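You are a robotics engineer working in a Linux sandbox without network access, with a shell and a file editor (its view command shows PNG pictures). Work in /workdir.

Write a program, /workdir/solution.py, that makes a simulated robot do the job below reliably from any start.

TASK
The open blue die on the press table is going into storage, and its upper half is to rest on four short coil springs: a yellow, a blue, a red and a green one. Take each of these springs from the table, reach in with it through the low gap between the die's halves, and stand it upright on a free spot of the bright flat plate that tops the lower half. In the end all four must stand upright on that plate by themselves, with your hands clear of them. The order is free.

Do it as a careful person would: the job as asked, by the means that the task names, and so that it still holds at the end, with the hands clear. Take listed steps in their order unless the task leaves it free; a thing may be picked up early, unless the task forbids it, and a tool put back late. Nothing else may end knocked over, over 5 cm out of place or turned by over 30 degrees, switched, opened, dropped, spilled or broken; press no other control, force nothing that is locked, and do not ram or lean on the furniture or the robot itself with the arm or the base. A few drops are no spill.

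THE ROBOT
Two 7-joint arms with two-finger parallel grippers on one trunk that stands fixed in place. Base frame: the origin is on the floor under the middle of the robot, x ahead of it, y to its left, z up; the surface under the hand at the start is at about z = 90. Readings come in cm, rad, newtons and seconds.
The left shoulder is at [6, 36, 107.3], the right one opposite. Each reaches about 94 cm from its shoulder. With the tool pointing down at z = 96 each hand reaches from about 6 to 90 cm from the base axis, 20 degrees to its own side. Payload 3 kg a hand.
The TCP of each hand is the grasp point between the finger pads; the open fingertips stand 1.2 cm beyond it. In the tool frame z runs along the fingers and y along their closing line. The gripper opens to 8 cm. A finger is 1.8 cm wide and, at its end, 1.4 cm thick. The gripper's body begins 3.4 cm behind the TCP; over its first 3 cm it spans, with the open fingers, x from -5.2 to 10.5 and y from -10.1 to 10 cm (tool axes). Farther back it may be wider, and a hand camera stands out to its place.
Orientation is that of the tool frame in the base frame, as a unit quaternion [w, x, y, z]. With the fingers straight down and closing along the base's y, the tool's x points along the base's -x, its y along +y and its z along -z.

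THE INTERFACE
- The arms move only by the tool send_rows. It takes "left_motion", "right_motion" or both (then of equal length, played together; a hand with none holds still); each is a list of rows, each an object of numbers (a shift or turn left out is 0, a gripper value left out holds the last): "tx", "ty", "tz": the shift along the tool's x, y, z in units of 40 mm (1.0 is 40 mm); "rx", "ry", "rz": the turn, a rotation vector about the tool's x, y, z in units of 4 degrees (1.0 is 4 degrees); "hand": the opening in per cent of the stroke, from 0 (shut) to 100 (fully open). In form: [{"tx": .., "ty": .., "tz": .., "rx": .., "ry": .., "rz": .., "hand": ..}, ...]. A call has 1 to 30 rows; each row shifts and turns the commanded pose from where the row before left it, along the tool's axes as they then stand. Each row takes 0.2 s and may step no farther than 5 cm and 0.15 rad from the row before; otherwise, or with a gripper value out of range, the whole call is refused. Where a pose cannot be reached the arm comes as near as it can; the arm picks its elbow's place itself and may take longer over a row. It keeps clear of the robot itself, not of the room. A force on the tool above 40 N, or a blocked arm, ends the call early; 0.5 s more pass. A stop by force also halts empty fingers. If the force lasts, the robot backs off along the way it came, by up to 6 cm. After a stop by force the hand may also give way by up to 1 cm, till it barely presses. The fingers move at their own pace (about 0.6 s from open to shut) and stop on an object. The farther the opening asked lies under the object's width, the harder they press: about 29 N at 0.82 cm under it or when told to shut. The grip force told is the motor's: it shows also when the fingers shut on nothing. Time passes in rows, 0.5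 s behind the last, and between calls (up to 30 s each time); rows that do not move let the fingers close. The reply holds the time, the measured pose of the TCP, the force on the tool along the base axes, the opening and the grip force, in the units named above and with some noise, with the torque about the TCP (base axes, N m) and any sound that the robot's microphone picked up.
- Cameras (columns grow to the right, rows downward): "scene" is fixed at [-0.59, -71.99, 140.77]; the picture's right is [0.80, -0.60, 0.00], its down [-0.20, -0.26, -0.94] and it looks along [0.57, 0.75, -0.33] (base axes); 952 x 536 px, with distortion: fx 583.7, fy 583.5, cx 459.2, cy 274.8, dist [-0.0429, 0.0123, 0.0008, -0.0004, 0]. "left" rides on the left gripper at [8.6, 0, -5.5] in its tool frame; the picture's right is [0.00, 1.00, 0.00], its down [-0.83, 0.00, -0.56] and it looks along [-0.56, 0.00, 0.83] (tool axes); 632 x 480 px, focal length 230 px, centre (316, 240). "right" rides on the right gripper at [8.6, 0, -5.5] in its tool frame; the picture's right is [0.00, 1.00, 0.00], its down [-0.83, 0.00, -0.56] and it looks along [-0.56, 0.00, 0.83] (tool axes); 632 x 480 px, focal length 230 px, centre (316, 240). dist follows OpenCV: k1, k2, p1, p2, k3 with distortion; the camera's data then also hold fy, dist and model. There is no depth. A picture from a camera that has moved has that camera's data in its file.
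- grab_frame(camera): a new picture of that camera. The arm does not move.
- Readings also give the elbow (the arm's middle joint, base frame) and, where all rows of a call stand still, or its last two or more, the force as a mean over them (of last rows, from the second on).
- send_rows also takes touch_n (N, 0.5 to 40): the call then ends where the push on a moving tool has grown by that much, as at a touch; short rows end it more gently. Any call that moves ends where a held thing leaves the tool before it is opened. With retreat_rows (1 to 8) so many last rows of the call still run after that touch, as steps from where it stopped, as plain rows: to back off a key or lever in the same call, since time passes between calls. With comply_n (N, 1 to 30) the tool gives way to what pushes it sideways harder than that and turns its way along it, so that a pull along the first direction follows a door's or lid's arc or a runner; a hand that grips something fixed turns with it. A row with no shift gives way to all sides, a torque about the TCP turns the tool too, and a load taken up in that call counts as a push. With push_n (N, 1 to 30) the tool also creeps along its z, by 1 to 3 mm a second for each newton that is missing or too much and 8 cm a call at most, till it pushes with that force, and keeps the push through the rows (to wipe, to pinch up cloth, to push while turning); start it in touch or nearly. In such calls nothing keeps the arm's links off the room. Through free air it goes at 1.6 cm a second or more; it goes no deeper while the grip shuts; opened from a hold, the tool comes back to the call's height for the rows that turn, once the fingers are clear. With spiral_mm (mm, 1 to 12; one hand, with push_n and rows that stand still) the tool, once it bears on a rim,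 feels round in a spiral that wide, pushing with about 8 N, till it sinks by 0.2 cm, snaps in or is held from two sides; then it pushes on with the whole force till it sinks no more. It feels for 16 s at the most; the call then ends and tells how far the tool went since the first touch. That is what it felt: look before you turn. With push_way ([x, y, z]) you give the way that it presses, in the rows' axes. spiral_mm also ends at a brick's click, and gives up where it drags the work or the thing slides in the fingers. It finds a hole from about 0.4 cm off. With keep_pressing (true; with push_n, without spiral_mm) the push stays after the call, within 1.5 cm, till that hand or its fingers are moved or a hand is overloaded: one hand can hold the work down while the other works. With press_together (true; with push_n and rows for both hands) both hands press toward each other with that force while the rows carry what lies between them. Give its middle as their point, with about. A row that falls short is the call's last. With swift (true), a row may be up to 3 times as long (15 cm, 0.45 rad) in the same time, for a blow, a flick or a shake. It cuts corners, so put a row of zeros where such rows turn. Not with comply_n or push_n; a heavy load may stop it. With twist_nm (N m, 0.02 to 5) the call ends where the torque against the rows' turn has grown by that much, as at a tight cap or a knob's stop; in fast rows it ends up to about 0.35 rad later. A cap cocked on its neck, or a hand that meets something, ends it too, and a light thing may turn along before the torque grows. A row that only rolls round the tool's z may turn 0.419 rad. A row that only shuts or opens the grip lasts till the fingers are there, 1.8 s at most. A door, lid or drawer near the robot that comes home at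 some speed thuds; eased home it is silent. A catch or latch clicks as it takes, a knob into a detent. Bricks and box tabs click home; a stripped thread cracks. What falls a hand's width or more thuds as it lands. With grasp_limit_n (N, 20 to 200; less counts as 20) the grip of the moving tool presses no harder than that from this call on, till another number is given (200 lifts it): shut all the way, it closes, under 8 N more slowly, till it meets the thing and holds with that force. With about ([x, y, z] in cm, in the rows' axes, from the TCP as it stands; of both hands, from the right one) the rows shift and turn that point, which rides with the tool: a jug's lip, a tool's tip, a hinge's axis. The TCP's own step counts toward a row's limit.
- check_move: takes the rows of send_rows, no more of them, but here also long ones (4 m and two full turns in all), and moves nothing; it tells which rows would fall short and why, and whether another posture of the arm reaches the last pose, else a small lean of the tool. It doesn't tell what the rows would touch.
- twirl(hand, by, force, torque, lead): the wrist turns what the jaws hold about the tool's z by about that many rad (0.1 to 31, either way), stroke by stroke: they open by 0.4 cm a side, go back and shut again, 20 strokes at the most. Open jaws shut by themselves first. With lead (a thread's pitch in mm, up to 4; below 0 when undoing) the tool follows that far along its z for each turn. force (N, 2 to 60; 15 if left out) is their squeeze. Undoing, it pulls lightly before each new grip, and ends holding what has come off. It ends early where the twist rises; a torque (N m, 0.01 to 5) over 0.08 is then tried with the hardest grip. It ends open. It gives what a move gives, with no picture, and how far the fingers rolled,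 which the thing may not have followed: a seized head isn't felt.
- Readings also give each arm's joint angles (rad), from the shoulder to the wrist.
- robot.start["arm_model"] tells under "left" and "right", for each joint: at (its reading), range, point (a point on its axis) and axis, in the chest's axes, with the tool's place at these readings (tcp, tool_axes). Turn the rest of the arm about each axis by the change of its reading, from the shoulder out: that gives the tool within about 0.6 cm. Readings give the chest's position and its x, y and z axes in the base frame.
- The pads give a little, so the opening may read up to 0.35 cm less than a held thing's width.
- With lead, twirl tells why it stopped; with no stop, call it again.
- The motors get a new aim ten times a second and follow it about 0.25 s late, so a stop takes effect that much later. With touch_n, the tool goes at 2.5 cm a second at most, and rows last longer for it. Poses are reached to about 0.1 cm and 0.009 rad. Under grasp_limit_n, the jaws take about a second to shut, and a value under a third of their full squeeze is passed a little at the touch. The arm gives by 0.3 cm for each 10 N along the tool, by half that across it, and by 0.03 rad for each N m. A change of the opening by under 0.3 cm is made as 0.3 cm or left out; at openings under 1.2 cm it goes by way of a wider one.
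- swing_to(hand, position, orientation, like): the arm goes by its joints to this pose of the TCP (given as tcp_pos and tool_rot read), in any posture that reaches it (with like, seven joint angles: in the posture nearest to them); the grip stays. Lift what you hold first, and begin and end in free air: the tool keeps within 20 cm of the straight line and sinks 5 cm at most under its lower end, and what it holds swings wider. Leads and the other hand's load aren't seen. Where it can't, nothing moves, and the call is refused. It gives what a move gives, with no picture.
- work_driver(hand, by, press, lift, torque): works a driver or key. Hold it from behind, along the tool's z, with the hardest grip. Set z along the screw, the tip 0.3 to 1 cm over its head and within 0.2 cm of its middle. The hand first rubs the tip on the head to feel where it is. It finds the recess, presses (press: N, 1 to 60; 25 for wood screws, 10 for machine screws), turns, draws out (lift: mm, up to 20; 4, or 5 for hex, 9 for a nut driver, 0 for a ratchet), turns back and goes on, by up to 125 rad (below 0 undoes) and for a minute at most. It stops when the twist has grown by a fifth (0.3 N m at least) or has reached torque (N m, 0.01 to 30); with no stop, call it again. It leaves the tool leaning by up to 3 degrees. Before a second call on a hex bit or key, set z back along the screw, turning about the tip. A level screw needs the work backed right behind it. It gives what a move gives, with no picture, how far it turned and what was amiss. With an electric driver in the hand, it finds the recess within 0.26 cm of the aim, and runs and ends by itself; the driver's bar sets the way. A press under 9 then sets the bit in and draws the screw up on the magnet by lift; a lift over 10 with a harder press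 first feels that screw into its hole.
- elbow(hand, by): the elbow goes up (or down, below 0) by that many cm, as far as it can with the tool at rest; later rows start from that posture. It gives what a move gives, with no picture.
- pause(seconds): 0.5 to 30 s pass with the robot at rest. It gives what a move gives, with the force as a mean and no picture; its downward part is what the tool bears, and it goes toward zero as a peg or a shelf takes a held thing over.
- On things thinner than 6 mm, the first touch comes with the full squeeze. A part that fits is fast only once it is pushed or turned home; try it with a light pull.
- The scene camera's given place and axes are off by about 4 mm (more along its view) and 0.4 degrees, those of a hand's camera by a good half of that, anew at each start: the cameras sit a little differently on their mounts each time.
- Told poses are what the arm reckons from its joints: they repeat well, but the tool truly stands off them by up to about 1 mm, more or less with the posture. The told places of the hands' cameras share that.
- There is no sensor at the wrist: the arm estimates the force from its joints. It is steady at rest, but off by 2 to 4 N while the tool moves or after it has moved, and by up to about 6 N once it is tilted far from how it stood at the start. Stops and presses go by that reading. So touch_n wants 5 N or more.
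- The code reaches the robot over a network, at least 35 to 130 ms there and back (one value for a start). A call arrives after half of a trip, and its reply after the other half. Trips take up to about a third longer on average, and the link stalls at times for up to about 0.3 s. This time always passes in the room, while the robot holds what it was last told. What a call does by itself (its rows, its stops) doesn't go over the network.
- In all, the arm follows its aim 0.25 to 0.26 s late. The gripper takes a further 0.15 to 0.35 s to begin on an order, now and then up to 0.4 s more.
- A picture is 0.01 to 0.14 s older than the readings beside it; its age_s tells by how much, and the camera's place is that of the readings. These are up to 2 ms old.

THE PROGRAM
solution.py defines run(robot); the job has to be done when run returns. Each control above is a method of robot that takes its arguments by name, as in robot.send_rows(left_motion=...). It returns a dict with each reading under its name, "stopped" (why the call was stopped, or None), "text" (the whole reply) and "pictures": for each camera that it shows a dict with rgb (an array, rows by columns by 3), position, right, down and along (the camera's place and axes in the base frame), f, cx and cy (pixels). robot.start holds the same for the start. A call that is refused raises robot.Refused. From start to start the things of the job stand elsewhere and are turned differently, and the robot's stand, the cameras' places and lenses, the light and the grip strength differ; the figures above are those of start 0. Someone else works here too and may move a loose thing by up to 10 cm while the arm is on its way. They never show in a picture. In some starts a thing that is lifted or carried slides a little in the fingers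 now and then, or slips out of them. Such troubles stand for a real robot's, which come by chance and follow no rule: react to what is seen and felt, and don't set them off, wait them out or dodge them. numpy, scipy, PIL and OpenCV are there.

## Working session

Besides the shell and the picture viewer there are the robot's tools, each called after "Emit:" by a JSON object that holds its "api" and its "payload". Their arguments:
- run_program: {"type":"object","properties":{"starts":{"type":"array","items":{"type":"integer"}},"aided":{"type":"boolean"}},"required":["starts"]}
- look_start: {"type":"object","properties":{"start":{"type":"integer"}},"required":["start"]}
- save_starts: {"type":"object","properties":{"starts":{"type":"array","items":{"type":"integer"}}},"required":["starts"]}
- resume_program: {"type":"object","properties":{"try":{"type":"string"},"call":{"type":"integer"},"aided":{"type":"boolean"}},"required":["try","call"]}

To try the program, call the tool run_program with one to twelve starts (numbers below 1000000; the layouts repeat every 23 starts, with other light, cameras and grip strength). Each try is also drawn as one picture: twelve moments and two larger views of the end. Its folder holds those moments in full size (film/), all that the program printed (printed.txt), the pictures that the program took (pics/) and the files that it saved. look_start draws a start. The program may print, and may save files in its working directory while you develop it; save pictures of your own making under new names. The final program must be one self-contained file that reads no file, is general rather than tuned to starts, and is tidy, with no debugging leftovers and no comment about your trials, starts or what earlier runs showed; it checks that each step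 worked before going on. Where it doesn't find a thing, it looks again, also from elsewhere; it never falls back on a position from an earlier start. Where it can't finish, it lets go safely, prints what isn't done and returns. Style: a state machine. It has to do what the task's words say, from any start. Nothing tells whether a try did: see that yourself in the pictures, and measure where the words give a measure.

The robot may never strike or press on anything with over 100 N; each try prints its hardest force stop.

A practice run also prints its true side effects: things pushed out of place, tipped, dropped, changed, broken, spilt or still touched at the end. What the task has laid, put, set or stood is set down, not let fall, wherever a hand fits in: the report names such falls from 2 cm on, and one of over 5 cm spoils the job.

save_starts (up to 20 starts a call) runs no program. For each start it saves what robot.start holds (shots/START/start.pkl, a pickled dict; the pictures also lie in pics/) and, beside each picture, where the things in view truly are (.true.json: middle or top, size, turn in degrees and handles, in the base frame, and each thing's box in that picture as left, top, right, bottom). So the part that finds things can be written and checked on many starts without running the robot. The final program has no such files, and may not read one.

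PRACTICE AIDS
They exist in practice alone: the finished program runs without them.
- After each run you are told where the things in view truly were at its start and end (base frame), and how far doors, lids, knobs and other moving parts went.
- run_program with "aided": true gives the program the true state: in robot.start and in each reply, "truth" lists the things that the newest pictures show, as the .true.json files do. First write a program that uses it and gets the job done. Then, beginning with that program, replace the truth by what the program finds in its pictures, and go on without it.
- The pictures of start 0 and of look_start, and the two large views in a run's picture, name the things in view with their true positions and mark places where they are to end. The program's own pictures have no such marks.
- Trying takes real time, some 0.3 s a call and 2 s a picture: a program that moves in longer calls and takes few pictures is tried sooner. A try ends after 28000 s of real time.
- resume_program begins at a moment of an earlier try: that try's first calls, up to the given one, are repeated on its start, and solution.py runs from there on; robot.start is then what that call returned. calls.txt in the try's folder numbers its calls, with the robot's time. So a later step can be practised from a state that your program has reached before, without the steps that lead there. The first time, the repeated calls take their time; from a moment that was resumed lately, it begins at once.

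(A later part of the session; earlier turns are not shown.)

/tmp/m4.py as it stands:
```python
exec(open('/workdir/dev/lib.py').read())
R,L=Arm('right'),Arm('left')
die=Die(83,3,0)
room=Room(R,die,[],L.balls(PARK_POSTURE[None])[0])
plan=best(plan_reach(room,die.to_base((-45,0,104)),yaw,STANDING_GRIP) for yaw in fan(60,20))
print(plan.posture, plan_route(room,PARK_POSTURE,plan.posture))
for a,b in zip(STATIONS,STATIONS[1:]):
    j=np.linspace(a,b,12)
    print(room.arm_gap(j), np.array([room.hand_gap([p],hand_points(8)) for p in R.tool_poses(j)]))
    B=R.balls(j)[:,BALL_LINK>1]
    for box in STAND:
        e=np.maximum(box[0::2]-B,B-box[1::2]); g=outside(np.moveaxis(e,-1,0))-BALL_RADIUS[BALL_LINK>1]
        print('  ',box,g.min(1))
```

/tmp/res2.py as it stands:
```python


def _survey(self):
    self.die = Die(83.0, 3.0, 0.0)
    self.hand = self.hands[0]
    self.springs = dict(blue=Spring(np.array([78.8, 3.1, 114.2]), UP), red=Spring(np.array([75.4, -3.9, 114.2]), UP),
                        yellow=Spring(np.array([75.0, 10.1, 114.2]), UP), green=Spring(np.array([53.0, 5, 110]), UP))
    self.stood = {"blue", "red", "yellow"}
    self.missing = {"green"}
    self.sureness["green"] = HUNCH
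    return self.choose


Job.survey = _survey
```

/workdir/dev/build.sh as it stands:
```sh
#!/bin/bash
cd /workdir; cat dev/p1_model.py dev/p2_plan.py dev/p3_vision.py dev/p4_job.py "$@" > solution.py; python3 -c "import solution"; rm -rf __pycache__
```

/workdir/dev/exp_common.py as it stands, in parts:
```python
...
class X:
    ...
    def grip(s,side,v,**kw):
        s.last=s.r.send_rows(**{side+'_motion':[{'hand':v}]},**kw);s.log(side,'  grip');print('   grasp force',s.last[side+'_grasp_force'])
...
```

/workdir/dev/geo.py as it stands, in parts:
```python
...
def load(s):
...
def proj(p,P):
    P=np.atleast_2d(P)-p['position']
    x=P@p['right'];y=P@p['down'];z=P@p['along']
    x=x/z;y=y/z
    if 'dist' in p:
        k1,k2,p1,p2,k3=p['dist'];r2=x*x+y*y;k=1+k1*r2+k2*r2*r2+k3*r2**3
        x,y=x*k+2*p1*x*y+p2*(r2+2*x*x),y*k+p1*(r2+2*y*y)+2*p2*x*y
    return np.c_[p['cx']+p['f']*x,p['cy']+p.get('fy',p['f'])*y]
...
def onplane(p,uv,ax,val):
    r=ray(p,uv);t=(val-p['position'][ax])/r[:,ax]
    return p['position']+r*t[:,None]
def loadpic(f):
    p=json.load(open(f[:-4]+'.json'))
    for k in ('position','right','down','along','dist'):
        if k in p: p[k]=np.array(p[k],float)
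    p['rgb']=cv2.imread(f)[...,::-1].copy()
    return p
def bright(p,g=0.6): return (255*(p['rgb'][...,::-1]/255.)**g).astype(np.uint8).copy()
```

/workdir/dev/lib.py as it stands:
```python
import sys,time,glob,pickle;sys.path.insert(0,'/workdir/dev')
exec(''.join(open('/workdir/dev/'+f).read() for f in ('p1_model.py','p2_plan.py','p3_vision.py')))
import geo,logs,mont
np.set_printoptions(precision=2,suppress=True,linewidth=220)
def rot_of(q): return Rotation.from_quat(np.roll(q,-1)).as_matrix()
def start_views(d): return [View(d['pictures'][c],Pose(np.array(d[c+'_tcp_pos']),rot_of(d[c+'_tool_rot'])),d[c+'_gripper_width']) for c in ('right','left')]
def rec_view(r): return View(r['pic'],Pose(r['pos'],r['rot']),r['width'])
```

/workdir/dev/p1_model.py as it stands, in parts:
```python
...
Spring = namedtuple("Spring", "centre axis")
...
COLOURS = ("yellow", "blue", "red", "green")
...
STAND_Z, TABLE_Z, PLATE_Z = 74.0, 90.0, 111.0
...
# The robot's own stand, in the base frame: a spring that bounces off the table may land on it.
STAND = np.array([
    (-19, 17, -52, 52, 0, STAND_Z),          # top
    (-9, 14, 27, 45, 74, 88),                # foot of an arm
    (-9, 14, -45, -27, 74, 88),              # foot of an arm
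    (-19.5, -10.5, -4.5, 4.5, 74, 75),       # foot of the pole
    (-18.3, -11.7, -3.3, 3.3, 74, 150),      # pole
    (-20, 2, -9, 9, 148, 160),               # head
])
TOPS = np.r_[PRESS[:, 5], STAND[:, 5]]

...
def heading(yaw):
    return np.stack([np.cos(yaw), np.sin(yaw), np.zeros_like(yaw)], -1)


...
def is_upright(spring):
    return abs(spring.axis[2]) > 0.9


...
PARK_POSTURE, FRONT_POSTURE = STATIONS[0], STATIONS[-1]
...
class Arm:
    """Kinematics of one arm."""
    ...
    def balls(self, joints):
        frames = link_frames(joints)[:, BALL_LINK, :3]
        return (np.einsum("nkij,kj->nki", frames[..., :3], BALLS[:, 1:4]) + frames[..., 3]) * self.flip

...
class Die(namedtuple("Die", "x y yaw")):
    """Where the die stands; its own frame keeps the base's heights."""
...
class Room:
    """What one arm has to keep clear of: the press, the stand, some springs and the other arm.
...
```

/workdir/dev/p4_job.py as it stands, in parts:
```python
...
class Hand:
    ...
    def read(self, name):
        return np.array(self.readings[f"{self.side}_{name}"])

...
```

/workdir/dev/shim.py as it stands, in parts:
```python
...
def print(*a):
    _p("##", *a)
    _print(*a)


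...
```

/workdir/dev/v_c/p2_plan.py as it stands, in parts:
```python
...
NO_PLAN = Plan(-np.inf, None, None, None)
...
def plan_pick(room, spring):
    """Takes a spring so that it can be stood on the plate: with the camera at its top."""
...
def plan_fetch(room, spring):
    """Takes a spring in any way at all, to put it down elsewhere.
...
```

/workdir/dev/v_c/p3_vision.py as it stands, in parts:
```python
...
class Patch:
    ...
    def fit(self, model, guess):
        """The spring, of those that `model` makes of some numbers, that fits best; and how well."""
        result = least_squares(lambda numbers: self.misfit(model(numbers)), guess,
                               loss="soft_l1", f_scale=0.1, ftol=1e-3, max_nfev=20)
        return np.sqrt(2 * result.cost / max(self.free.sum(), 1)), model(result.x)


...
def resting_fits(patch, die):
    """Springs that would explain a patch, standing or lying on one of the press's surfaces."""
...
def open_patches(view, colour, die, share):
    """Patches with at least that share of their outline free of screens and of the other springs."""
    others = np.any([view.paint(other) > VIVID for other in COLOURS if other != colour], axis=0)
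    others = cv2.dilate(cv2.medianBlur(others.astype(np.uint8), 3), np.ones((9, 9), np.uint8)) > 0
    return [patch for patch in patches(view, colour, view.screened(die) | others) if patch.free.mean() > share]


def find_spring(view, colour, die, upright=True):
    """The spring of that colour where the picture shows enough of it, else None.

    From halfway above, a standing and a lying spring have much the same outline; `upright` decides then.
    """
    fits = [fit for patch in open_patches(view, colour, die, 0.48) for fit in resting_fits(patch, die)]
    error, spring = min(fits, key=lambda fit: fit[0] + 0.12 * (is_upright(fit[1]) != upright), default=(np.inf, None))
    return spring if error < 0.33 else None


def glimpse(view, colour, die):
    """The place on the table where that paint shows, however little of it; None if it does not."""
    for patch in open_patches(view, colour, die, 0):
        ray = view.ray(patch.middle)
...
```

```bash
cd /workdir; cat > /tmp/m5.py <<'E'
exec(open('/workdir/dev/lib.py').read())
tiles=[]
fs=sorted(glob.glob('/workdir/runs/*/pics/000_scene.png'))+sorted(glob.glob('/workdir/shots/*/pics/000_scene.png'))
seen=[];keep=[]
import json
for f in fs:
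    j=json.load(open(f[:-4]+'.json'))
    if any(np.linalg.norm(np.array(j['position'])-s)<8 for s in seen): continue
    p=geo.loadpic(f)
    c=np.array([-10,0,153.]);d=(c-p['position'])@p['along']
    uv=geo.proj(p,c)[0]
    if d>10 and 20<uv[0]<930 and 15<uv[1]<520:
        seen.append(np.array(j['position']));keep.append(f);print(f,j['position'],uv,d)
pickle.dump(keep,open('/tmp/keep.pkl','wb'))
E
python3 /tmp/m5.py
```

```text
/workdir/runs/006_start8/pics/000_scene.png [18.27, 125.53, 140.86] [787.66  42.62] 111.90056600000001
/workdir/runs/007_start14/pics/000_scene.png [79.32, 124.4, 150.85] [777.2   67.28] 134.499124
/workdir/runs/007_start17/pics/000_scene.png [-2.32, 108.99, 140.12] [836.3  21.6] 92.039468
/workdir/runs/009_start15/pics/000_scene.png [78.16, -119.94, 144.73] [92.03 62.79] 127.321589
/workdir/runs/009_start20/pics/000_scene.png [41.1, -121.46, 141.75] [59.55 41.91] 110.067562
/workdir/runs/011_start102/pics/000_scene.png [68.9, 102.59, 137.75] [746.15  44.09] 112.02167700000001
/workdir/runs/011_start109/pics/000_scene.png [98.81, 116.01, 150.83] [770.26  22.34] 137.86122200000003
/workdir/runs/014_start113/pics/000_scene.png [12.25, 123.51, 168.72] [858.28  55.58] 105.731645
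/workdir/runs/017_start127/pics/000_scene.png [80.63, -91.93, 142.18] [78.33 21.31] 104.84993400000002
/workdir/runs/017_start132/pics/000_scene.png [-18.45, -142.75, 184.42] [ 99.8  121.59] 127.74825399999999
/workdir/runs/017_start133/pics/000_scene.png [22.63, 120.17, 147.04] [805.19  37.45] 106.73257600000001
/workdir/runs/018_start142/pics/000_scene.png [19.15, -154.42, 173.99] [139.99 110.41] 141.02031999999997
/workdir/runs/018_start145/pics/000_scene.png [74.58, 97.28, 141.18] [718.98  20.85] 113.205424
/workdir/runs/021_start156/pics/000_scene.png [3.49, -115.96, 145.76] [34.46 29.49] 95.47151099999999
/workdir/runs/040_start160/pics/000_scene.png [83.71, 131.96, 143.06] [713.8   82.06] 147.501804
/workdir/runs/040_start163/pics/000_scene.png [1.68, -156.26, 147.37] [147.43  97.67] 139.50274299999998
```

```bash
cd /workdir; cat > /tmp/m6.py <<'E'
exec(open('/workdir/dev/lib.py').read())
keep=pickle.load(open('/tmp/keep.pkl','rb'))
box=eval(sys.argv[1])
tiles=[]
for f in keep:
    p=geo.loadpic(f);im=geo.bright(p)
    c=geo.proj(p,np.array([-10,0,151.]))[0]
    S=2.0
    M=np.array([[S,0,160-S*c[0]],[0,S,120-S*c[1]]])
    t=cv2.warpAffine(im,M,(320,240))
    P=np.array(list(product(box[:2],box[2:4],box[4:])),float)
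    uv=geo.proj(p,P)*S+M[:,2]
    for i in range(8):
        for k in (1,2,4):
            if not i&k: cv2.line(t,tuple(uv[i].astype(int)),tuple(uv[i|k].astype(int)),(0,0,255),1)
    cv2.putText(t,str(np.round(p['position'])),(3,232),0,0.5,(0,255,255))
    tiles.append(t)
cv2.imwrite('/tmp/head.png',np.vstack([np.hstack(tiles[i:i+4]) for i in range(0,16,4)]))
E
python3 /tmp/m6.py "(-20,2,-9,9,148,160)"
```

```text
(no output)
```

View /tmp/head.png

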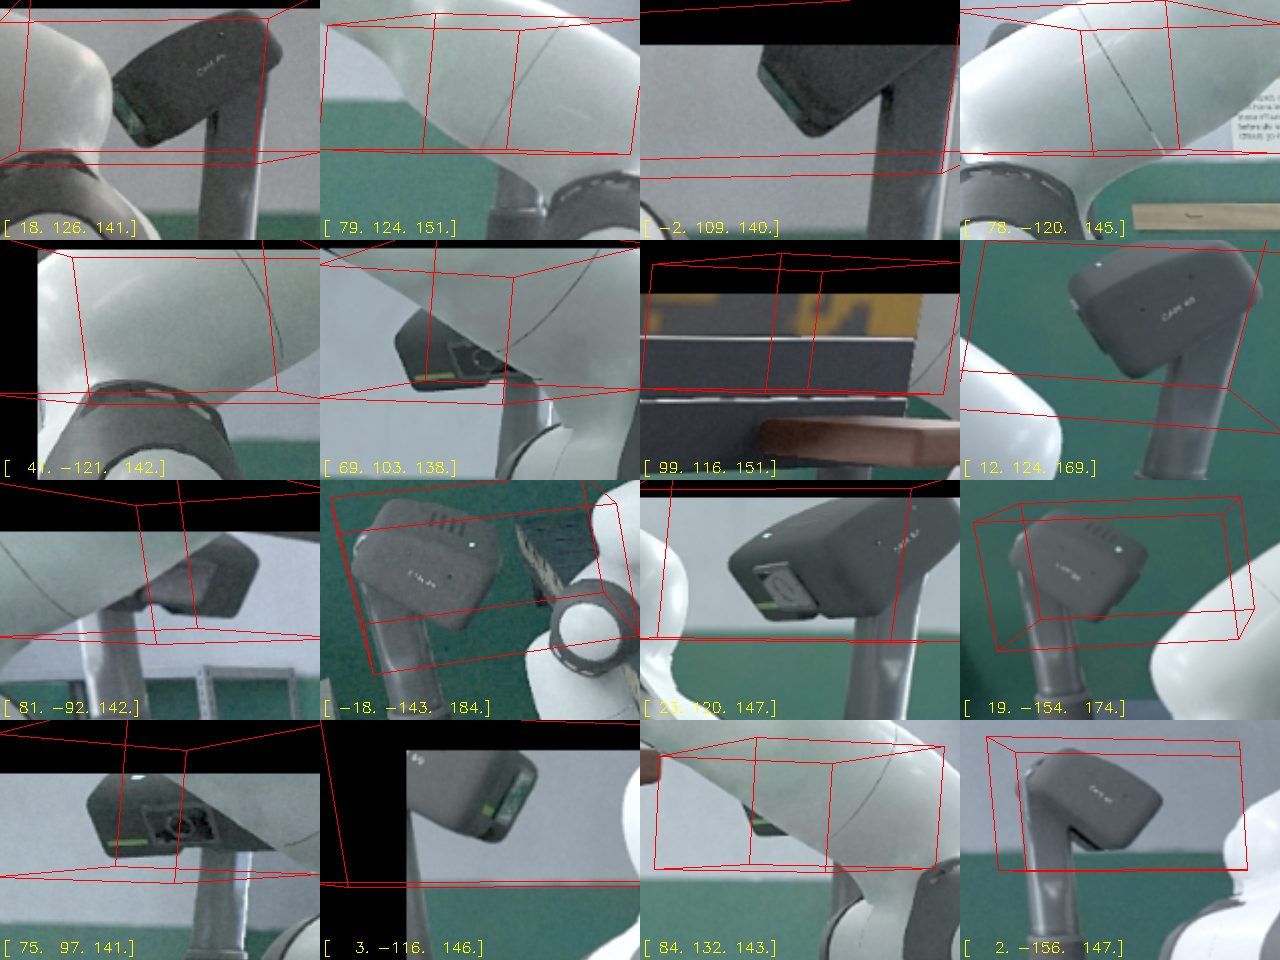

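```bash
cd /workdir; python3 /tmp/m6.py "(-19,-5,-11,11,149.5,160)"
```

```text
(no output)
```

View /tmp/head.png

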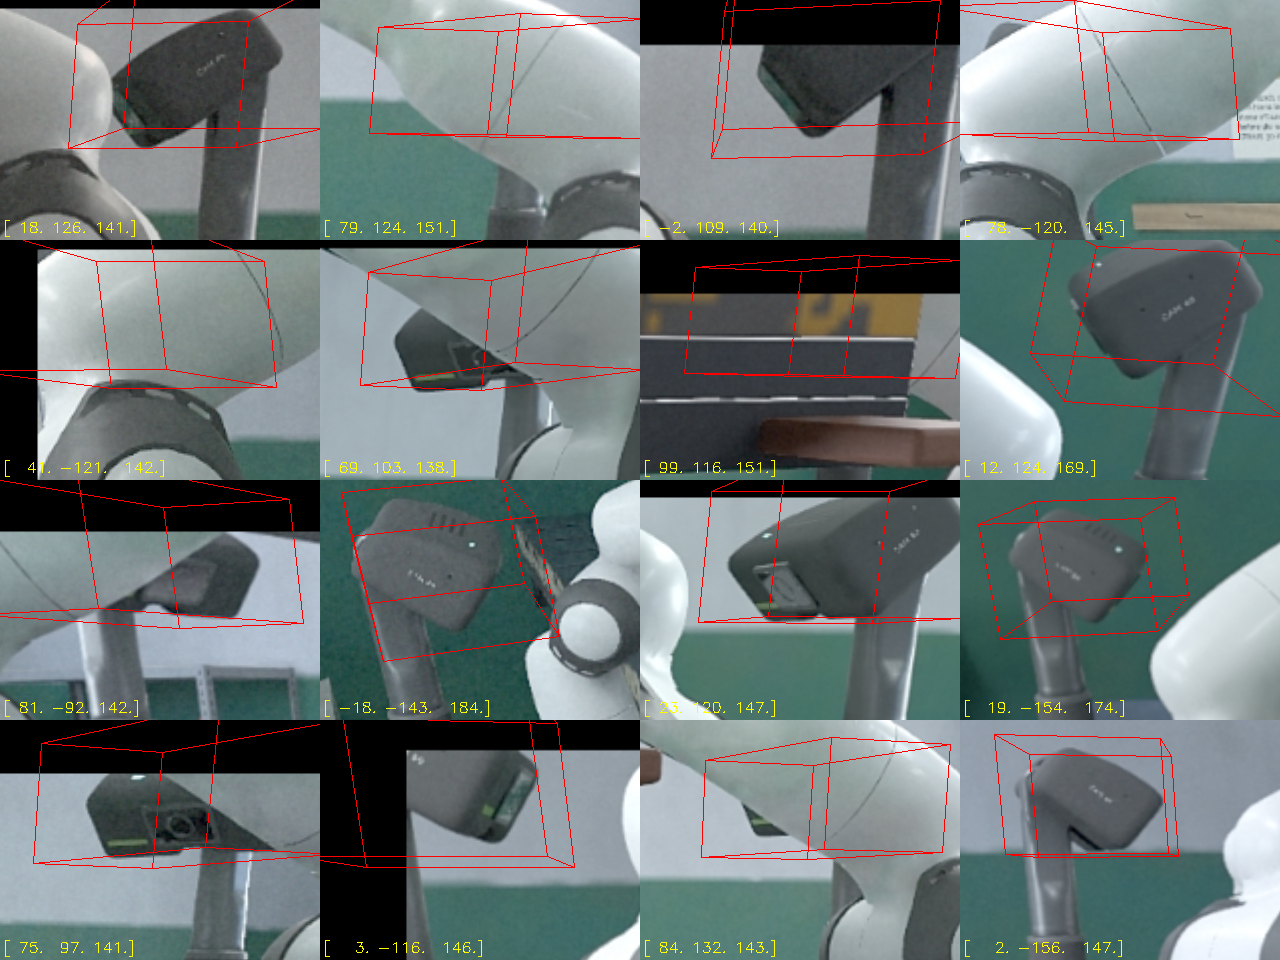

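```bash
cd /workdir; sed -i 's/    (-20, 2, -9, 9, 148, 160),               # head/    (-19, -5, -8, 8, 149.5, 160),            # head/' dev/p1_model.py; python3 /tmp/m4.py | grep -v "^   "; dev/build.sh dev/shim.py /tmp/res2.py
```

```text
[-0.65  0.91  2.2   2.37 -1.7   1.78 -1.31] (np.float64(2.1338654060899014), [array([-0.29, -0.33,  1.57,  1.63, -1.1 ,  2.03, -0.75]), array([-0.65,  0.91,  2.2 ,  2.37, -1.7 ,  1.78, -1.31])])
[18.95 19.17 19.38 19.27 16.18 12.61  9.58  7.14  5.28  3.93  2.93  2.13] [24.82 22.65 20.54 18.43 16.02 14.19 13.17 12.81 13.42 15.17 18.08 22.1 ]
[ 2.13  4.92  8.06 11.23 14.31 17.16 18.33 17.94 17.39 16.81 16.2  15.56] [22.1  19.26 17.9  17.77 19.06 19.95 20.49 20.94 21.38 21.85 22.29 22.72]
```

Emit:
{"api": "resume_program", "payload": {"try": "040_start161", "call": 217}}

```text
start 161: the program ran to its end; ended at 494 s after 27 calls; force stops 0; side effects: spring tipped; spring is still touched; picture: runs/042_start161/film.png
truly, at the start (base frame, cm): short die spring middle [43.9, 21.8, 93.2], turned 24.0 degrees; die nest top [83.0, 3.0, 111.0], turned -90.0 degrees; short die spring middle [44.3, -29.2, 93.2], turned -147.0 degrees; short die spring middle [42.7, 7.5, 93.2], turned 71.0 degrees; short die spring middle [44.3, -11.0, 93.2], turned 128.0 degrees
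truly, at the end (base frame, cm): short die spring middle [75.0, 10.1, 114.2], turned 173.0 degrees; die nest top [83.0, 3.0, 111.0], turned -90.0 degrees; short die spring middle [-7.4, -1.8, 75.8], turned 95.0 degrees; short die spring middle [78.8, 3.1, 114.2], turned 63.0 degrees; short die spring middle [75.4, -3.9, 114.2], turned 143.0 degrees
truly, parts that move: die lifter pad slides from 0 (shut) to 52 (open) mm: -0 at the start, -0 to -0 on the way, -0 at the end
Not on the plate: green.
```

```bash
cd /workdir; cut -c1-210 runs/042_start161/trace.txt; ls runs/042_start161/pics | grep png
```

```text
== survey None missing ['blue', 'green', 'red', 'yellow'] {}
== choose None missing ['green'] {'blue': '[ 78.8   3.1 114.2]', 'red': '[ 75.4  -3.9 114.2]', 'yellow': '[ 75.   10.1 114.2]', 'green': '[ 53.   5. 110.]'}
== search None missing ['green'] {}
     1 swing_to  r t=457.3 [ 28.57   4.36 139.8 ] yaw -45 pitch 5.6 q [-0.3  -0.25  1.65  1.62 -1.16  2.09 -0.72] w 5.96 F [ 0.9  0.4 -1.5]   
     2 swing_to  r t=459.9 [ 37.42   2.95 120.04] yaw -0 pitch 30.1 q [-0.68  0.88  2.21  2.37 -1.68  1.75 -1.31] w 5.96 F [ 1.6  0.8 -1.7]   
     3 look right
     4 swing_to  r t=462.3 [ 37.41  26.76 120.04] yaw 20 pitch 29.9 q [ 0.06  0.86  1.66  1.8  -1.91  1.49 -1.53] w 5.96 F [ 0.1  0.6 -1.3]   
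     5 look right
     6 swing_to  r t=465.1 [ 37.66 -20.48 119.99] yaw -60 pitch 30.0 q [-1.06  0.81  2.37  2.36 -1.19  2.32 -0.77] w 5.96 F [ 0.2  0.  -1.2]   
     7 look right
     8 swing_to  r t=467.4 [ 50.38  13.03 119.98] yaw -0 pitch 30.0 q [-0.31  0.74  1.71  1.91 -1.8   1.52 -1.43] w 5.96 F [ 1.4  0.1 -1.2]   
     9 look right
    10 swing_to  r t=469.5 [ 50.38  -6.97 120.02] yaw 0 pitch 30.0 q [-1.03  1.06  2.15  2.42 -1.86  1.51 -1.55] w 5.96 F [ 1.5  0.6 -2.1]   
    11 look right
    12 swing_to  r t=472.0 [ 20.65   3.02 120.54] yaw -27 pitch 89.7 q [-0.44  1.06  2.24  2.11 -0.78  1.79 -1.2 ] w 5.96 F [ 0.5 -1.  -0.8]   
    13 look right
== choose None missing [] {'blue': '[ 78.8   3.1 114.2]', 'red': '[ 75.4  -3.9 114.2]', 'yellow': '[ 75.   10.1 114.2]', 'green': '[-6.52 -1.54 77.2 ]'}
== choose green missing ['green'] {'blue': '[ 78.8   3.1 114.2]', 'red': '[ 75.4  -3.9 114.2]', 'yellow': '[ 75.   10.1 114.2]', 'green': '[-6.52 -1.54 77.2 ]'}
== search green missing ['green'] {}
    14 swing_to  r t=474.4 [ 37.4    2.97 120.02] yaw -0 pitch 30.3 q [-0.68  0.89  2.21  2.37 -1.68  1.75 -1.3 ] w 5.96 F [ 0.5 -1.  -1.2]   
    15 look right
    16 swing_to  r t=476.7 [ 37.43  26.77 120.04] yaw 20 pitch 30.2 q [ 0.06  0.87  1.67  1.8  -1.91  1.49 -1.53] w 5.96 F [ 0.6  0.8 -1. ]   
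    17 look right
    18 swing_to  r t=479.6 [ 37.67 -20.51 120.04] yaw -60 pitch 30.3 q [-1.07  0.81  2.37  2.35 -1.19  2.31 -0.77] w 5.96 F [ 0.6  0.  -1.7]   
    19 look right
    20 swing_to  r t=481.8 [ 50.41  13.   120.  ] yaw -0 pitch 29.9 q [-0.31  0.75  1.71  1.91 -1.8   1.52 -1.43] w 5.96 F [ 0.2 -0.5 -0.8]   
    21 look right
    22 swing_to  r t=484.0 [ 50.41  -7.01 120.01] yaw 0 pitch 29.8 q [-1.03  1.06  2.15  2.42 -1.87  1.51 -1.55] w 5.96 F [ 1.9  0.6 -0.6]   
    23 look right
    24 swing_to  r t=486.5 [ 20.71   2.97 120.49] yaw -0 pitch 90.0 q [-0.45  1.07  2.24  2.11 -0.78  1.79 -1.2 ] w 5.96 F [-0.2 -0.7 -0.2]   
    25 look right
== choose green missing [] {'blue': '[ 78.8   3.1 114.2]', 'red': '[ 75.4  -3.9 114.2]', 'yellow': '[ 75.   10.1 114.2]', 'green': '[-6.8  -1.56 77.2 ]'}
== choose green missing ['green'] {'blue': '[ 78.8   3.1 114.2]', 'red': '[ 75.4  -3.9 114.2]', 'yellow': '[ 75.   10.1 114.2]', 'green': '[-6.8  -1.56 77.2 ]'}
== finish green missing ['green'] {}
    26 swing_to  r t=490.0 [ 28.54   4.43 139.81] yaw -45 pitch 5.8 q [-0.29 -0.37  1.54  1.63 -1.07  2.   -0.77] w 5.96 F [ 0.5 -0.5 -1.7]   
    27 swing_to  r t=494.1 [ 25.04 -57.83 135.14] yaw -56 pitch 89.6 q [ 0.15 -0.88 -0.45  1.95 -0.38  1.99 -0.31] w 5.96 F [ 0.8 -0.2 -0.9]   
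## Not on the plate: green.
260_right.png
262_right.png
264_right.png
266_right.png
268_right.png
270_right.png
273_right.png
275_right.png
277_right.png
279_right.png
281_right.png
283_right.png
```

```bash
cd /workdir; cat > /tmp/m7.py <<'E'
exec(open('/workdir/dev/lib.py').read())
p=geo.loadpic(sys.argv[1]);im=geo.bright(p)
S=2
im=cv2.resize(im,None,fx=S,fy=S,interpolation=cv2.INTER_CUBIC)
for box in STAND[:5]:
    box=box.copy(); box[4]=max(box[4],73); box[5]=min(box[5],100)
    P=np.array(list(product(box[:2],box[2:4],box[4:])),float)
    uv=geo.proj(p,P)*S+0.5
    for i in range(8):
        for k in (1,2,4):
            if not i&k: cv2.line(im,tuple(uv[i].astype(int)),tuple(uv[i|k].astype(int)),(0,0,255),1)
cv2.imwrite('/tmp/st.png',im)
E
python3 /tmp/m7.py runs/042_start161/pics/270_right.png
```

```text
(no output)
```

View /tmp/st.png

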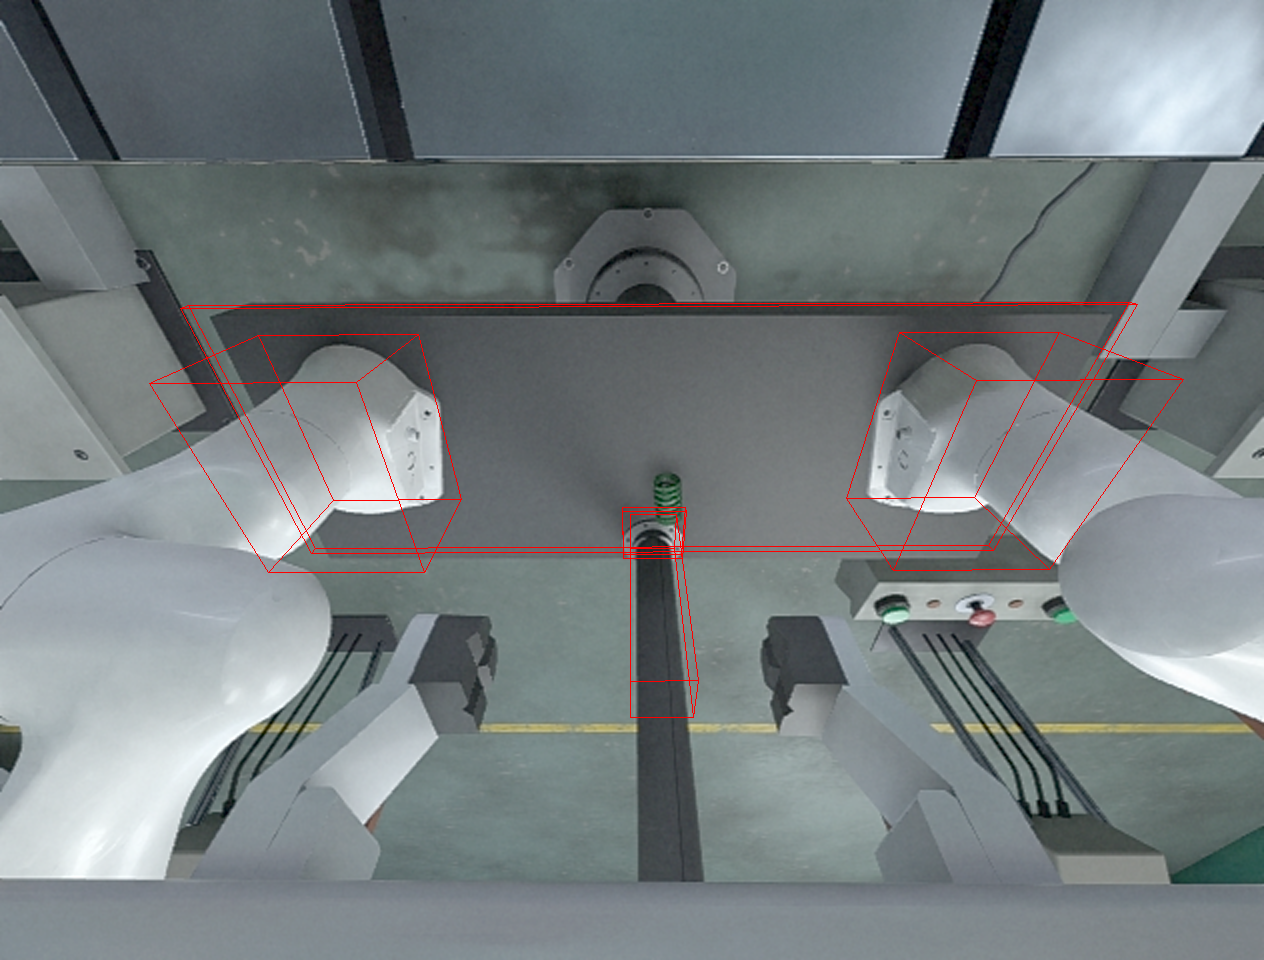

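```bash
cd /workdir; cat > /tmp/m8.py <<'E'
exec(open('/workdir/dev/lib.py').read())
p=geo.loadpic('runs/042_start161/pics/270_right.png')
for n,uv in dict(fl=(212,316),fr=(1113,314),bl=(322,557),br=(980,558),flF=(652,518),flL=(623,540),flR=(684,540),poleF=(653,533),poleL=(636,548),poleR=(671,548),b1=(437,395),b2=(443,497),b3=(345,344),b4=(876,398),b5=(868,497),b6=(985,343)).items():
    print(n,geo.onplane(p,[(np.array(uv)-0.5)/2],2,74.0))
for uv in ((638,850),(702,850),(637,650),(681,650)): print(geo.onplane(p,[(np.array(uv)-0.5)/2],0,-15))
E
python3 /tmp/m8.py
```

```text
fl [[16.15 49.06 74.  ]]
fr [[ 15.98 -49.91  74.  ]]
bl [[-19.75  50.69  74.  ]]
br [[-20.57 -50.64  74.  ]]
flF [[-12.39   0.23  74.  ]]
flL [[-16.57   4.48  74.  ]]
flR [[-16.63  -4.65  74.  ]]
poleF [[-15.23   0.02  74.  ]]
poleL [[-18.19   2.53  74.  ]]
poleR [[-18.22  -2.77  74.  ]]
b1 [[ 6.77 26.66 74.  ]]
b2 [[-8.49 29.5  74.  ]]
b3 [[13.01 35.59 74.  ]]
b4 [[  6.14 -26.71  74.  ]]
b5 [[ -8.8  -29.98  74.  ]]
b6 [[ 12.83 -37.16  74.  ]]
[[-15.     2.74 112.3 ]]
[[-15.    -2.29 112.32]]
[[-15.     2.61  94.15]]
[[-15.    -2.28  94.18]]
```

```bash
cd /workdir; python3 - <<'E'
import re
def sub(f,a,b):
    s=open(f).read(); assert s.count(a)==1,(f,a,s.count(a)); open(f,'w').write(s.replace(a,b))
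m='dev/p1_model.py'
s=open(m).read()
a=s.index("STAND = np.array(["); b=s.index("TOPS =")
s=s[:a]+'''STAND = np.array([
    (-20, 16, -50, 50, 0, STAND_Z),          # top
    (-9, 13.5, 26.5, 46, 74, 88),            # foot of an arm
    (-9, 13.5, -46, -26.5, 74, 88),          # foot of an arm
    (-20.5, -11.5, -4.6, 4.6, 74, 75),       # foot of the pole
    (-19, -12.5, -3, 3, 74, 150),            # pole
    (-19, -5, -8, 8, 149.5, 160),            # head
])
'''+s[b:]
open(m,'w').write(s)
v='dev/p3_vision.py'
sub(v,'''    From halfway above, a standing and a lying spring have much the same outline; `upright` decides then.
    """
    fits = [fit for patch in open_patches(view, colour, die, 0.48) for fit in resting_fits(patch, die)]
    error, spring = min(fits, key=lambda fit: fit[0] + 0.12 * (is_upright(fit[1]) != upright), default=(np.inf, None))
''','''    From halfway above, a standing and a lying spring have much the same outline; `upright` decides then.
    One that has fallen off the table is expected to lie.
    """
    def doubt(fit):
        error, spring = fit
        return error + 0.12 * (is_upright(spring) != (upright and spring.centre[2] > TABLE_Z))

    fits = [fit for patch in open_patches(view, colour, die, 0.48) for fit in resting_fits(patch, die)]
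    error, spring = min(fits, key=doubt, default=(np.inf, None))
''')
E
cat > /tmp/m9.py <<'E'
exec(open('/workdir/dev/lib.py').read())
R,L=Arm('right'),Arm('left')
die=Die(83,3,0)
log=pickle.load(open('runs/042_start161/log.pkl','rb'))['log']
for r in log:
    r['pic']['rgb']=cv2.imdecode(np.frombuffer(r['png'],np.uint8),1)[...,::-1]
    v=rec_view(r)
    out={c:find_spring(v,c,die) for c in COLOURS}
    print(r['n'],{c:(s.centre,s.axis) for c,s in out.items() if s is not None and s.centre[2]<100})
for c,y in (((-7.3,-1.8),0),((-7.3,-1.8),180),((8.4,12.2),10),((8.4,12.2),190),((0,20),90),((0,20),-90),((10,0),90),((-10,-15),45),((-10,-15),225)):
  for a,b in ((R,L),(L,R)):
    room=Room(a,die,[],b.balls(PARK_POSTURE[None])[0]);t=time.time()
    s=Spring(np.array([*c,75.85]),heading(np.radians(y)))
    pk=plan_pick(room,s);f=plan_fetch(room,s) if pk.quality<0.25 else NO_PLAN
    print(c,y,a.side,'%.2f %.2f'%(pk.quality,f.quality),pk.posture,f.posture,f.grip and round(np.degrees(f.grip.pitch)),'%.0fs'%(time.time()-t),flush=True)
E
python3 /tmp/m9.py
```

```text
3 {}
5 {}
7 {}
9 {}
11 {}
13 {'green': (array([-7.75, -1.71, 75.85]), array([1.  , 0.06, 0.  ]))}
15 {}
17 {}
19 {}
21 {}
23 {}
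25 {'green': (array([-8.27, -1.64, 75.85]), array([1.  , 0.06, 0.  ]))}
(-7.3, -1.8) 0 right 0.24 0.69 [-0.16  1.46  1.56  2.79 -1.25  1.02 -0.62] [-0.08  1.36  1.51  2.6  -0.71  1.13  1.72] 45 5s
(-7.3, -1.8) 0 left 0.54 -inf [-0.07  1.24  1.56  2.7  -1.09  0.84 -0.71] None None 1s
(-7.3, -1.8) 180 right -inf 0.69 None [-0.08  1.36  1.51  2.6  -0.71  1.13  1.72] 45 5s
(-7.3, -1.8) 180 left -inf 0.73 None [-0.01  0.47  1.5   2.6   0.57  0.92  0.85] 35 5s
(8.4, 12.2) 10 right 0.42 -inf [-0.07  1.41  1.56  2.25 -0.96  1.26 -1.24] None None 0s
(8.4, 12.2) 10 left -inf 0.82 None [-0.75  0.01  2.22  2.52 -0.01  1.59  0.  ] 35 3s
(8.4, 12.2) 190 right -inf 0.85 None [ 0.02  1.03  1.58  2.35 -1.16  1.21 -2.6 ] 90 2s
(8.4, 12.2) 190 left -inf 0.82 None [-0.75  0.01  2.22  2.52 -0.01  1.59  0.  ] 35 3s
(0, 20) 90 right -inf -inf None None None 4s
(0, 20) 90 left -inf 0.57 None [-0.01  1.32  1.56  2.66 -0.62  1.84  1.08] 35 2s
(0, 20) -90 right 0.10 -inf [ 0.22  1.1   1.48  2.35 -1.8   0.91  1.18] None None 4s
(0, 20) -90 left -inf 0.57 None [-0.01  1.32  1.56  2.66 -0.62  1.84  1.08] 35 1s
(10, 0) 90 right 0.87 -inf [-0.04  1.21  1.64  2.36 -0.92  1.76 -2.41] None None 0s
(10, 0) 90 left -inf 0.83 None [-0.02  0.71  1.6   2.41 -0.72  1.48  0.3 ] 60 8s
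(-10, -15) 45 right -inf 0.02 None [-0.46  0.34  2.08  2.81  0.49  1.18  0.61] 35 3s
(-10, -15) 45 left -inf 0.69 None [0.26 0.9  1.39 2.52 0.33 0.22 1.4 ] 35 9s
(-10, -15) 225 right -inf 0.02 None [-0.46  0.34  2.08  2.81  0.49  1.18  0.61] 35 3s
(-10, -15) 225 left -inf 0.69 None [0.26 0.9  1.39 2.52 0.33 0.22 1.4 ] 35 9s
```

```bash
cd /workdir; dev/build.sh dev/shim.py /tmp/res2.py
```

```text
(no output)
```

Emit:
{"api": "resume_program", "payload": {"try": "040_start161", "call": 217}}

```text
start 161: the program ran to its end; ended at 607 s after 68 calls; force stops 0; side effects: none; picture: runs/043_start161/film.png
truly, at the start (base frame, cm): short die spring middle [43.9, 21.8, 93.2], turned 24.0 degrees; die nest top [83.0, 3.0, 111.0], turned -90.0 degrees; short die spring middle [44.3, -29.2, 93.2], turned -147.0 degrees; short die spring middle [42.7, 7.5, 93.2], turned 71.0 degrees; short die spring middle [44.3, -11.0, 93.2], turned 128.0 degrees
truly, at the end (base frame, cm): short die spring middle [75.0, 10.1, 114.2], turned 173.0 degrees; die nest top [83.0, 3.0, 111.0], turned -90.0 degrees; short die spring middle [72.9, 2.9, 114.2], turned -67.0 degrees; short die spring middle [78.8, 3.1, 114.2], turned 63.0 degrees; short die spring middle [75.4, -3.9, 114.2], turned 143.0 degrees
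truly, parts that move: die lifter pad slides from 0 (shut) to 52 (open) mm: -0 at the start, -0 to -0 on the way, -0 at the end
Trouble: the green spring is not as it was.
Trouble: the green spring has slid in the fingers.
All four springs stand on the plate.
```

```bash
cd /workdir; cut -c1-200 runs/043_start161/trace.txt | tail -n +16
```

```text
    13 look right
== choose None missing [] {'blue': '[ 78.8   3.1 114.2]', 'red': '[ 75.4  -3.9 114.2]', 'yellow': '[ 75.   10.1 114.2]', 'green': '[-7.93 -1.79 75.85][-1.   -0.06 -0.  ]'}
== approach green missing [] {}
    14 swing_to  r t=486.1 [ 28.53   4.44 139.86] yaw -45 pitch 5.8 q [-0.29 -0.36  1.55  1.63 -1.07  2.01 -0.76] w 5.96 F [ 0.5  0.5 -1.2]   
    15 swing_to  r t=489.1 [-6.45 -1.47 92.45] yaw -147 pitch 45.3 q [-0.14  0.22  1.77  2.6   0.53  1.06  0.71] w 5.96 F [-0.5  0.1 -1.3]   
    16 send_rows r t=490.3 [-6.44 -1.44 92.45] yaw -147 pitch 45.3 q [-0.14  0.22  1.77  2.6   0.53  1.06  0.71] w 7.96 F [-0.5  0.2 -1.2]   
    17 send_rows r t=491.7 [-6.53 -1.48 84.73] yaw -146 pitch 45.0 q [0.48 0.41 1.12 2.59 0.41 0.83 0.71] w 7.96 F [-0.1 -0.9  0.6]   
    18 look right
    19 send_rows r t=496.2 [-5.82 -1.48 76.35] yaw -145 pitch 45.0 q [0.71 0.66 0.82 2.53 0.23 0.65 0.72] w 7.96 F [-1.4 -0.6  0.1]   
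== take green missing [] {'green': '[-7.33 -1.78 75.85][-1.   -0.08 -0.  ]'}
    20 send_rows r t=498.0 [-5.82 -1.47 76.33] yaw -145 pitch 45.1 q [0.71 0.66 0.82 2.53 0.23 0.65 0.72] w 3.60 F [-2.5 -0.3 -0.9]   
    21 send_rows r t=499.3 [-5.86 -1.45 79.27] yaw -145 pitch 44.7 q [0.64 0.58 0.91 2.55 0.28 0.72 0.72] w 3.60 F [-2.1  0.2 -2.6]   
== carry green missing [] {}
== put_down green missing [] {}
    22 send_rows r t=507.6 [35.83  3.7  96.17] yaw -73 pitch 45.1 q [ 0.25  0.55  1.    1.91 -0.81  1.74 -0.3 ] w 3.60 F [-0.8 -0.2 -2. ]   
    23 send_rows r t=509.1 [43.73  4.67 96.23] yaw -60 pitch 45.2 q [ 0.23  0.58  0.95  1.86 -1.02  1.64 -0.56] w 3.60 F [ 0.5 -1.1 -2.4]   
    24 send_rows r t=510.9 [43.77  4.48 93.1 ] yaw -60 pitch 45.2 q [ 0.24  0.63  0.93  1.87 -1.06  1.62 -0.52] w 3.60 F [ 0.7 -0.6 -2.6]   
    25 send_rows r t=513.4 [43.88  4.44 92.29] yaw -60 pitch 45.1 q [ 0.24  0.65  0.92  1.87 -1.07  1.62 -0.51] w 3.60 F [-0.1  0.4 -0.1] stopped in row 9 (right hand): TOUCH  
    26 send_rows r t=515.2 [43.81  4.43 92.32] yaw -60 pitch 45.1 q [ 0.24  0.65  0.92  1.87 -1.07  1.61 -0.5 ] w 7.98 F [ 0.2 -0.3  0.2]   
    27 send_rows r t=517.6 [ 43.79   4.44 109.1 ] yaw -60 pitch 44.8 q [ 0.17  0.4   1.04  1.75 -0.91  1.79 -0.74] w 7.98 F [ 0.1 -0.7 -1.6]   
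== choose green missing [] {'blue': '[ 78.8   3.1 114.2]', 'red': '[ 75.4  -3.9 114.2]', 'yellow': '[ 75.   10.1 114.2]', 'green': '[44.    3.   91.85][ 0.5  -0.87 -0.  ]'}
    28 swing_to  r t=520.3 [ 28.57   4.4  139.8 ] yaw -45 pitch 5.9 q [-0.3  -0.37  1.54  1.63 -1.06  2.   -0.77] w 7.98 F [ 0.5 -0.1 -0.5]   
    29 swing_to  r t=524.3 [ 25.01 -57.84 135.24] yaw -56 pitch 89.6 q [ 0.15 -0.88 -0.45  1.95 -0.38  1.99 -0.31] w 7.98 F [-0.3  0.6  0.2]   
== approach green missing [] {}
    30 swing_to  l t=528.5 [ 28.54  -4.39 139.79] yaw 45 pitch 5.8 q [-0.3  -0.27  1.62  1.62 -1.15  2.08 -0.73] w 6.00 F [-5.8  2.4  2.1]   
    31 swing_to  l t=532.0 [ 44.04   2.99 108.48] yaw 120 pitch 60.2 q [-0.35  1.09  1.73  1.68 -0.88  2.15 -2.74] w 6.00 F [-1.8  2.  -0.8]   
    32 send_rows l t=533.5 [ 43.92   3.03 100.92] yaw 120 pitch 60.0 q [-0.37  1.17  1.65  1.79 -0.95  2.04 -2.7 ] w 6.00 F [-2.   2.7  0.7]   
    33 look left
## Trouble: the green spring is not as it was.
== recover green missing [] {}
    34 send_rows l t=535.3 [ 44.04   3.   108.41] yaw 120 pitch 59.9 q [-0.35  1.1   1.73  1.67 -0.88  2.15 -2.74] w 6.00 F [-1.3  3.1 -0.9]   
== choose green missing [] {'blue': '[ 78.8   3.1 114.2]', 'red': '[ 75.4  -3.9 114.2]', 'yellow': '[ 75.   10.1 114.2]', 'green': '[45.29  2.17 91.85][ 0.49 -0.87 -0.  ]'}
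== approach green missing [] {}
    35 send_rows l t=537.5 [ 45.26   2.19 100.97] yaw 119 pitch 59.7 q [-0.33  1.17  1.63  1.72 -0.97  2.06 -2.75] w 6.00 F [-1.8  0.8  0.8]   
    36 look left
    37 send_rows l t=542.0 [45.31  2.21 92.51] yaw 120 pitch 60.2 q [-0.34  1.25  1.52  1.8  -1.07  1.93 -2.73] w 6.00 F [-1.4  1.9  0.3]   
== take green missing [] {'green': '[45.31  2.23 91.85][ 0.5  -0.87  0.  ]'}
    38 send_rows l t=543.6 [45.33  2.22 92.5 ] yaw 120 pitch 60.2 q [-0.34  1.25  1.52  1.8  -1.07  1.93 -2.73] w 3.60 F [-1.   2.   0.3]   
    39 send_rows l t=544.6 [45.33  2.24 95.39] yaw 120 pitch 59.9 q [-0.34  1.23  1.56  1.78 -1.04  1.98 -2.73] w 3.60 F [-1.4  1.7 -0.7]   
== carry green missing [] {}
    40 send_rows l t=549.4 [52.94  2.93 96.36] yaw -0 pitch 30.0 q [-0.72  1.07  1.54  2.46 -2.31  1.45 -1.17] w 3.58 F [-6.7  0.1  2.9]   
    41 look left
## Trouble: the green spring has slid in the fingers.
== recover green missing [] {}
    42 send_rows l t=550.4 [52.95  2.96 96.35] yaw -0 pitch 30.1 q [-0.72  1.07  1.54  2.46 -2.31  1.45 -1.17] w 3.58 F [-6.5  0.1  3.5]   
== put_down green missing [] {}
    43 send_rows l t=552.1 [43.55  3.06 96.34] yaw 0 pitch 29.5 q [-0.71  1.05  1.65  2.65 -2.21  1.63 -1.05] w 3.58 F [-1.8 -0.6 11.8]   
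    44 send_rows l t=553.2 [43.56  3.04 96.26] yaw 0 pitch 29.5 q [-0.7   1.04  1.65  2.65 -2.21  1.62 -1.04] w 3.58 F [-6.3  0.   2.6] stopped in row 1 (left hand): TOUCH  
    45 send_rows l t=554.4 [43.46  3.   96.28] yaw 0 pitch 29.5 q [-0.7   1.04  1.65  2.65 -2.2   1.63 -1.04] w 6.00 F [-6.4  0.1  2.1]   
    46 send_rows l t=556.6 [ 43.49   2.98 110.11] yaw 0 pitch 30.3 q [-0.83  1.1   2.02  2.58 -1.96  1.69 -1.3 ] w 6.00 F [-5.6 -0.3  1. ]   
== choose green missing [] {'blue': '[ 78.8   3.1 114.2]', 'red': '[ 75.4  -3.9 114.2]', 'yellow': '[ 75.   10.1 114.2]', 'green': '[44.   3.  93.2]'}
    47 swing_to  l t=560.0 [ 28.54  -4.44 139.78] yaw 45 pitch 5.9 q [-0.29 -0.37  1.54  1.63 -1.06  2.   -0.76] w 6.00 F [-5.7  0.6  1.2]   
    48 swing_to  l t=564.0 [ 24.96  57.78 135.25] yaw 90 pitch 89.5 q [ 0.14 -0.88 -0.45  1.95 -0.38  1.99 -0.31] w 6.00 F [-2.   1.4  1.1]   
== approach green missing [] {}
    49 swing_to  r t=568.3 [ 28.58   4.38 139.8 ] yaw -45 pitch 5.8 q [-0.31 -0.26  1.64  1.62 -1.16  2.09 -0.72] w 7.98 F [ 0.8 -0.5 -1.7]   
    50 swing_to  r t=570.9 [ 43.42   3.02 109.24] yaw -0 pitch 29.9 q [-0.68  0.83  1.91  2.43 -1.86  1.53 -1.18] w 7.98 F [ 1.1  1.4 -1.3]   
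    51 send_rows r t=572.1 [ 43.38   3.01 109.23] yaw 0 pitch 29.9 q [-0.68  0.83  1.92  2.43 -1.86  1.53 -1.18] w 5.98 F [ 1.1  1.2 -2. ]   
    52 send_rows r t=573.5 [ 43.35   3.   101.69] yaw 0 pitch 29.7 q [-0.58  0.8   1.71  2.47 -1.96  1.49 -1.03] w 5.98 F [ 1.9  0.9 -0.9]   
    53 look right
    54 send_rows r t=578.1 [42.4   3.15 93.2 ] yaw 0 pitch 30.4 q [-0.39  0.81  1.46  2.48 -2.07  1.49 -0.87] w 5.98 F [ 0.8  0.  -0.3]   
== take green missing [] {'green': '[43.01  3.16 93.2 ]'}
    55 send_rows r t=580.2 [42.39  3.16 93.18] yaw 0 pitch 30.4 q [-0.39  0.81  1.46  2.48 -2.07  1.49 -0.87] w 3.58 F [ 0.4  0.2 -0.3]   
    56 look right
       evidence 6.3 seat [ 0.66  0.16 -0.28]
    57 send_rows r t=581.4 [42.43  3.13 96.18] yaw 0 pitch 30.0 q [-0.46  0.8   1.55  2.49 -2.03  1.49 -0.92] w 3.58 F [ 1.  -0.4 -2.9]   
== carry green missing [] {}
    58 send_rows r t=583.4 [53.05  2.99 96.21] yaw 0 pitch 30.0 q [-0.46  0.85  1.41  2.29 -2.16  1.34 -1.06] w 3.58 F [ 0.5  0.3 -2.5]   
    59 look right
       evidence 9.1 seat [ 0.67  0.11 -0.26]
== enter green missing [] {}
    60 send_rows r t=588.2 [ 67.37   3.   118.68] yaw -0 pitch 29.9 q [-0.51  0.87  1.6   1.79 -1.93  1.24 -1.63] w 3.58 F [ 0.5  0.6 -1.8]   
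    61 look right
       evidence 16.0 seat [ 0.68  0.17 -0.34]
    62 send_rows r t=592.3 [ 71.99   3.   115.03] yaw 0 pitch 29.9 q [-0.43  0.95  1.49  1.69 -2.02  1.18 -1.65] w 3.58 F [ 0.2  0.2 -2. ]   
== place green missing [] {}
    63 send_rows r t=595.1 [ 72.05   2.96 114.18] yaw 0 pitch 30.0 q [-0.42  0.95  1.47  1.69 -2.02  1.17 -1.63] w 3.58 F [ 1.5  0.  -1. ] stopped in row 11 (right hand): TOUCH  
    64 send_rows r t=596.3 [ 72.05   2.96 114.17] yaw 0 pitch 30.0 q [-0.42  0.95  1.47  1.69 -2.02  1.17 -1.63] w 6.00 F [ 1.1  0.  -1. ]   
    65 send_rows r t=599.6 [ 53.     3.03 118.63] yaw -0 pitch 30.1 q [-0.74  0.77  1.9   2.15 -1.8   1.38 -1.43] w 6.00 F [ 2.3 -0.9 -1.7]   
    66 look right
== choose green missing [] {'blue': '[ 78.8   3.1 114.2]', 'red': '[ 75.4  -3.9 114.2]', 'yellow': '[ 75.   10.1 114.2]', 'green': '[ 72.6   3.  114.2]'}
== finish green missing [] {}
    67 swing_to  r t=602.5 [ 28.48   4.42 139.77] yaw -45 pitch 5.6 q [-0.28 -0.37  1.54  1.64 -1.07  2.   -0.76] w 6.00 F [ 1.1 -0.3 -1.1]   
    68 swing_to  r t=606.5 [ 25.   -57.81 135.19] yaw -90 pitch 89.7 q [ 0.15 -0.88 -0.45  1.95 -0.38  1.99 -0.31] w 6.00 F [ 0.4 -0.4 -0.7]   
## All four springs stand on the plate.
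```

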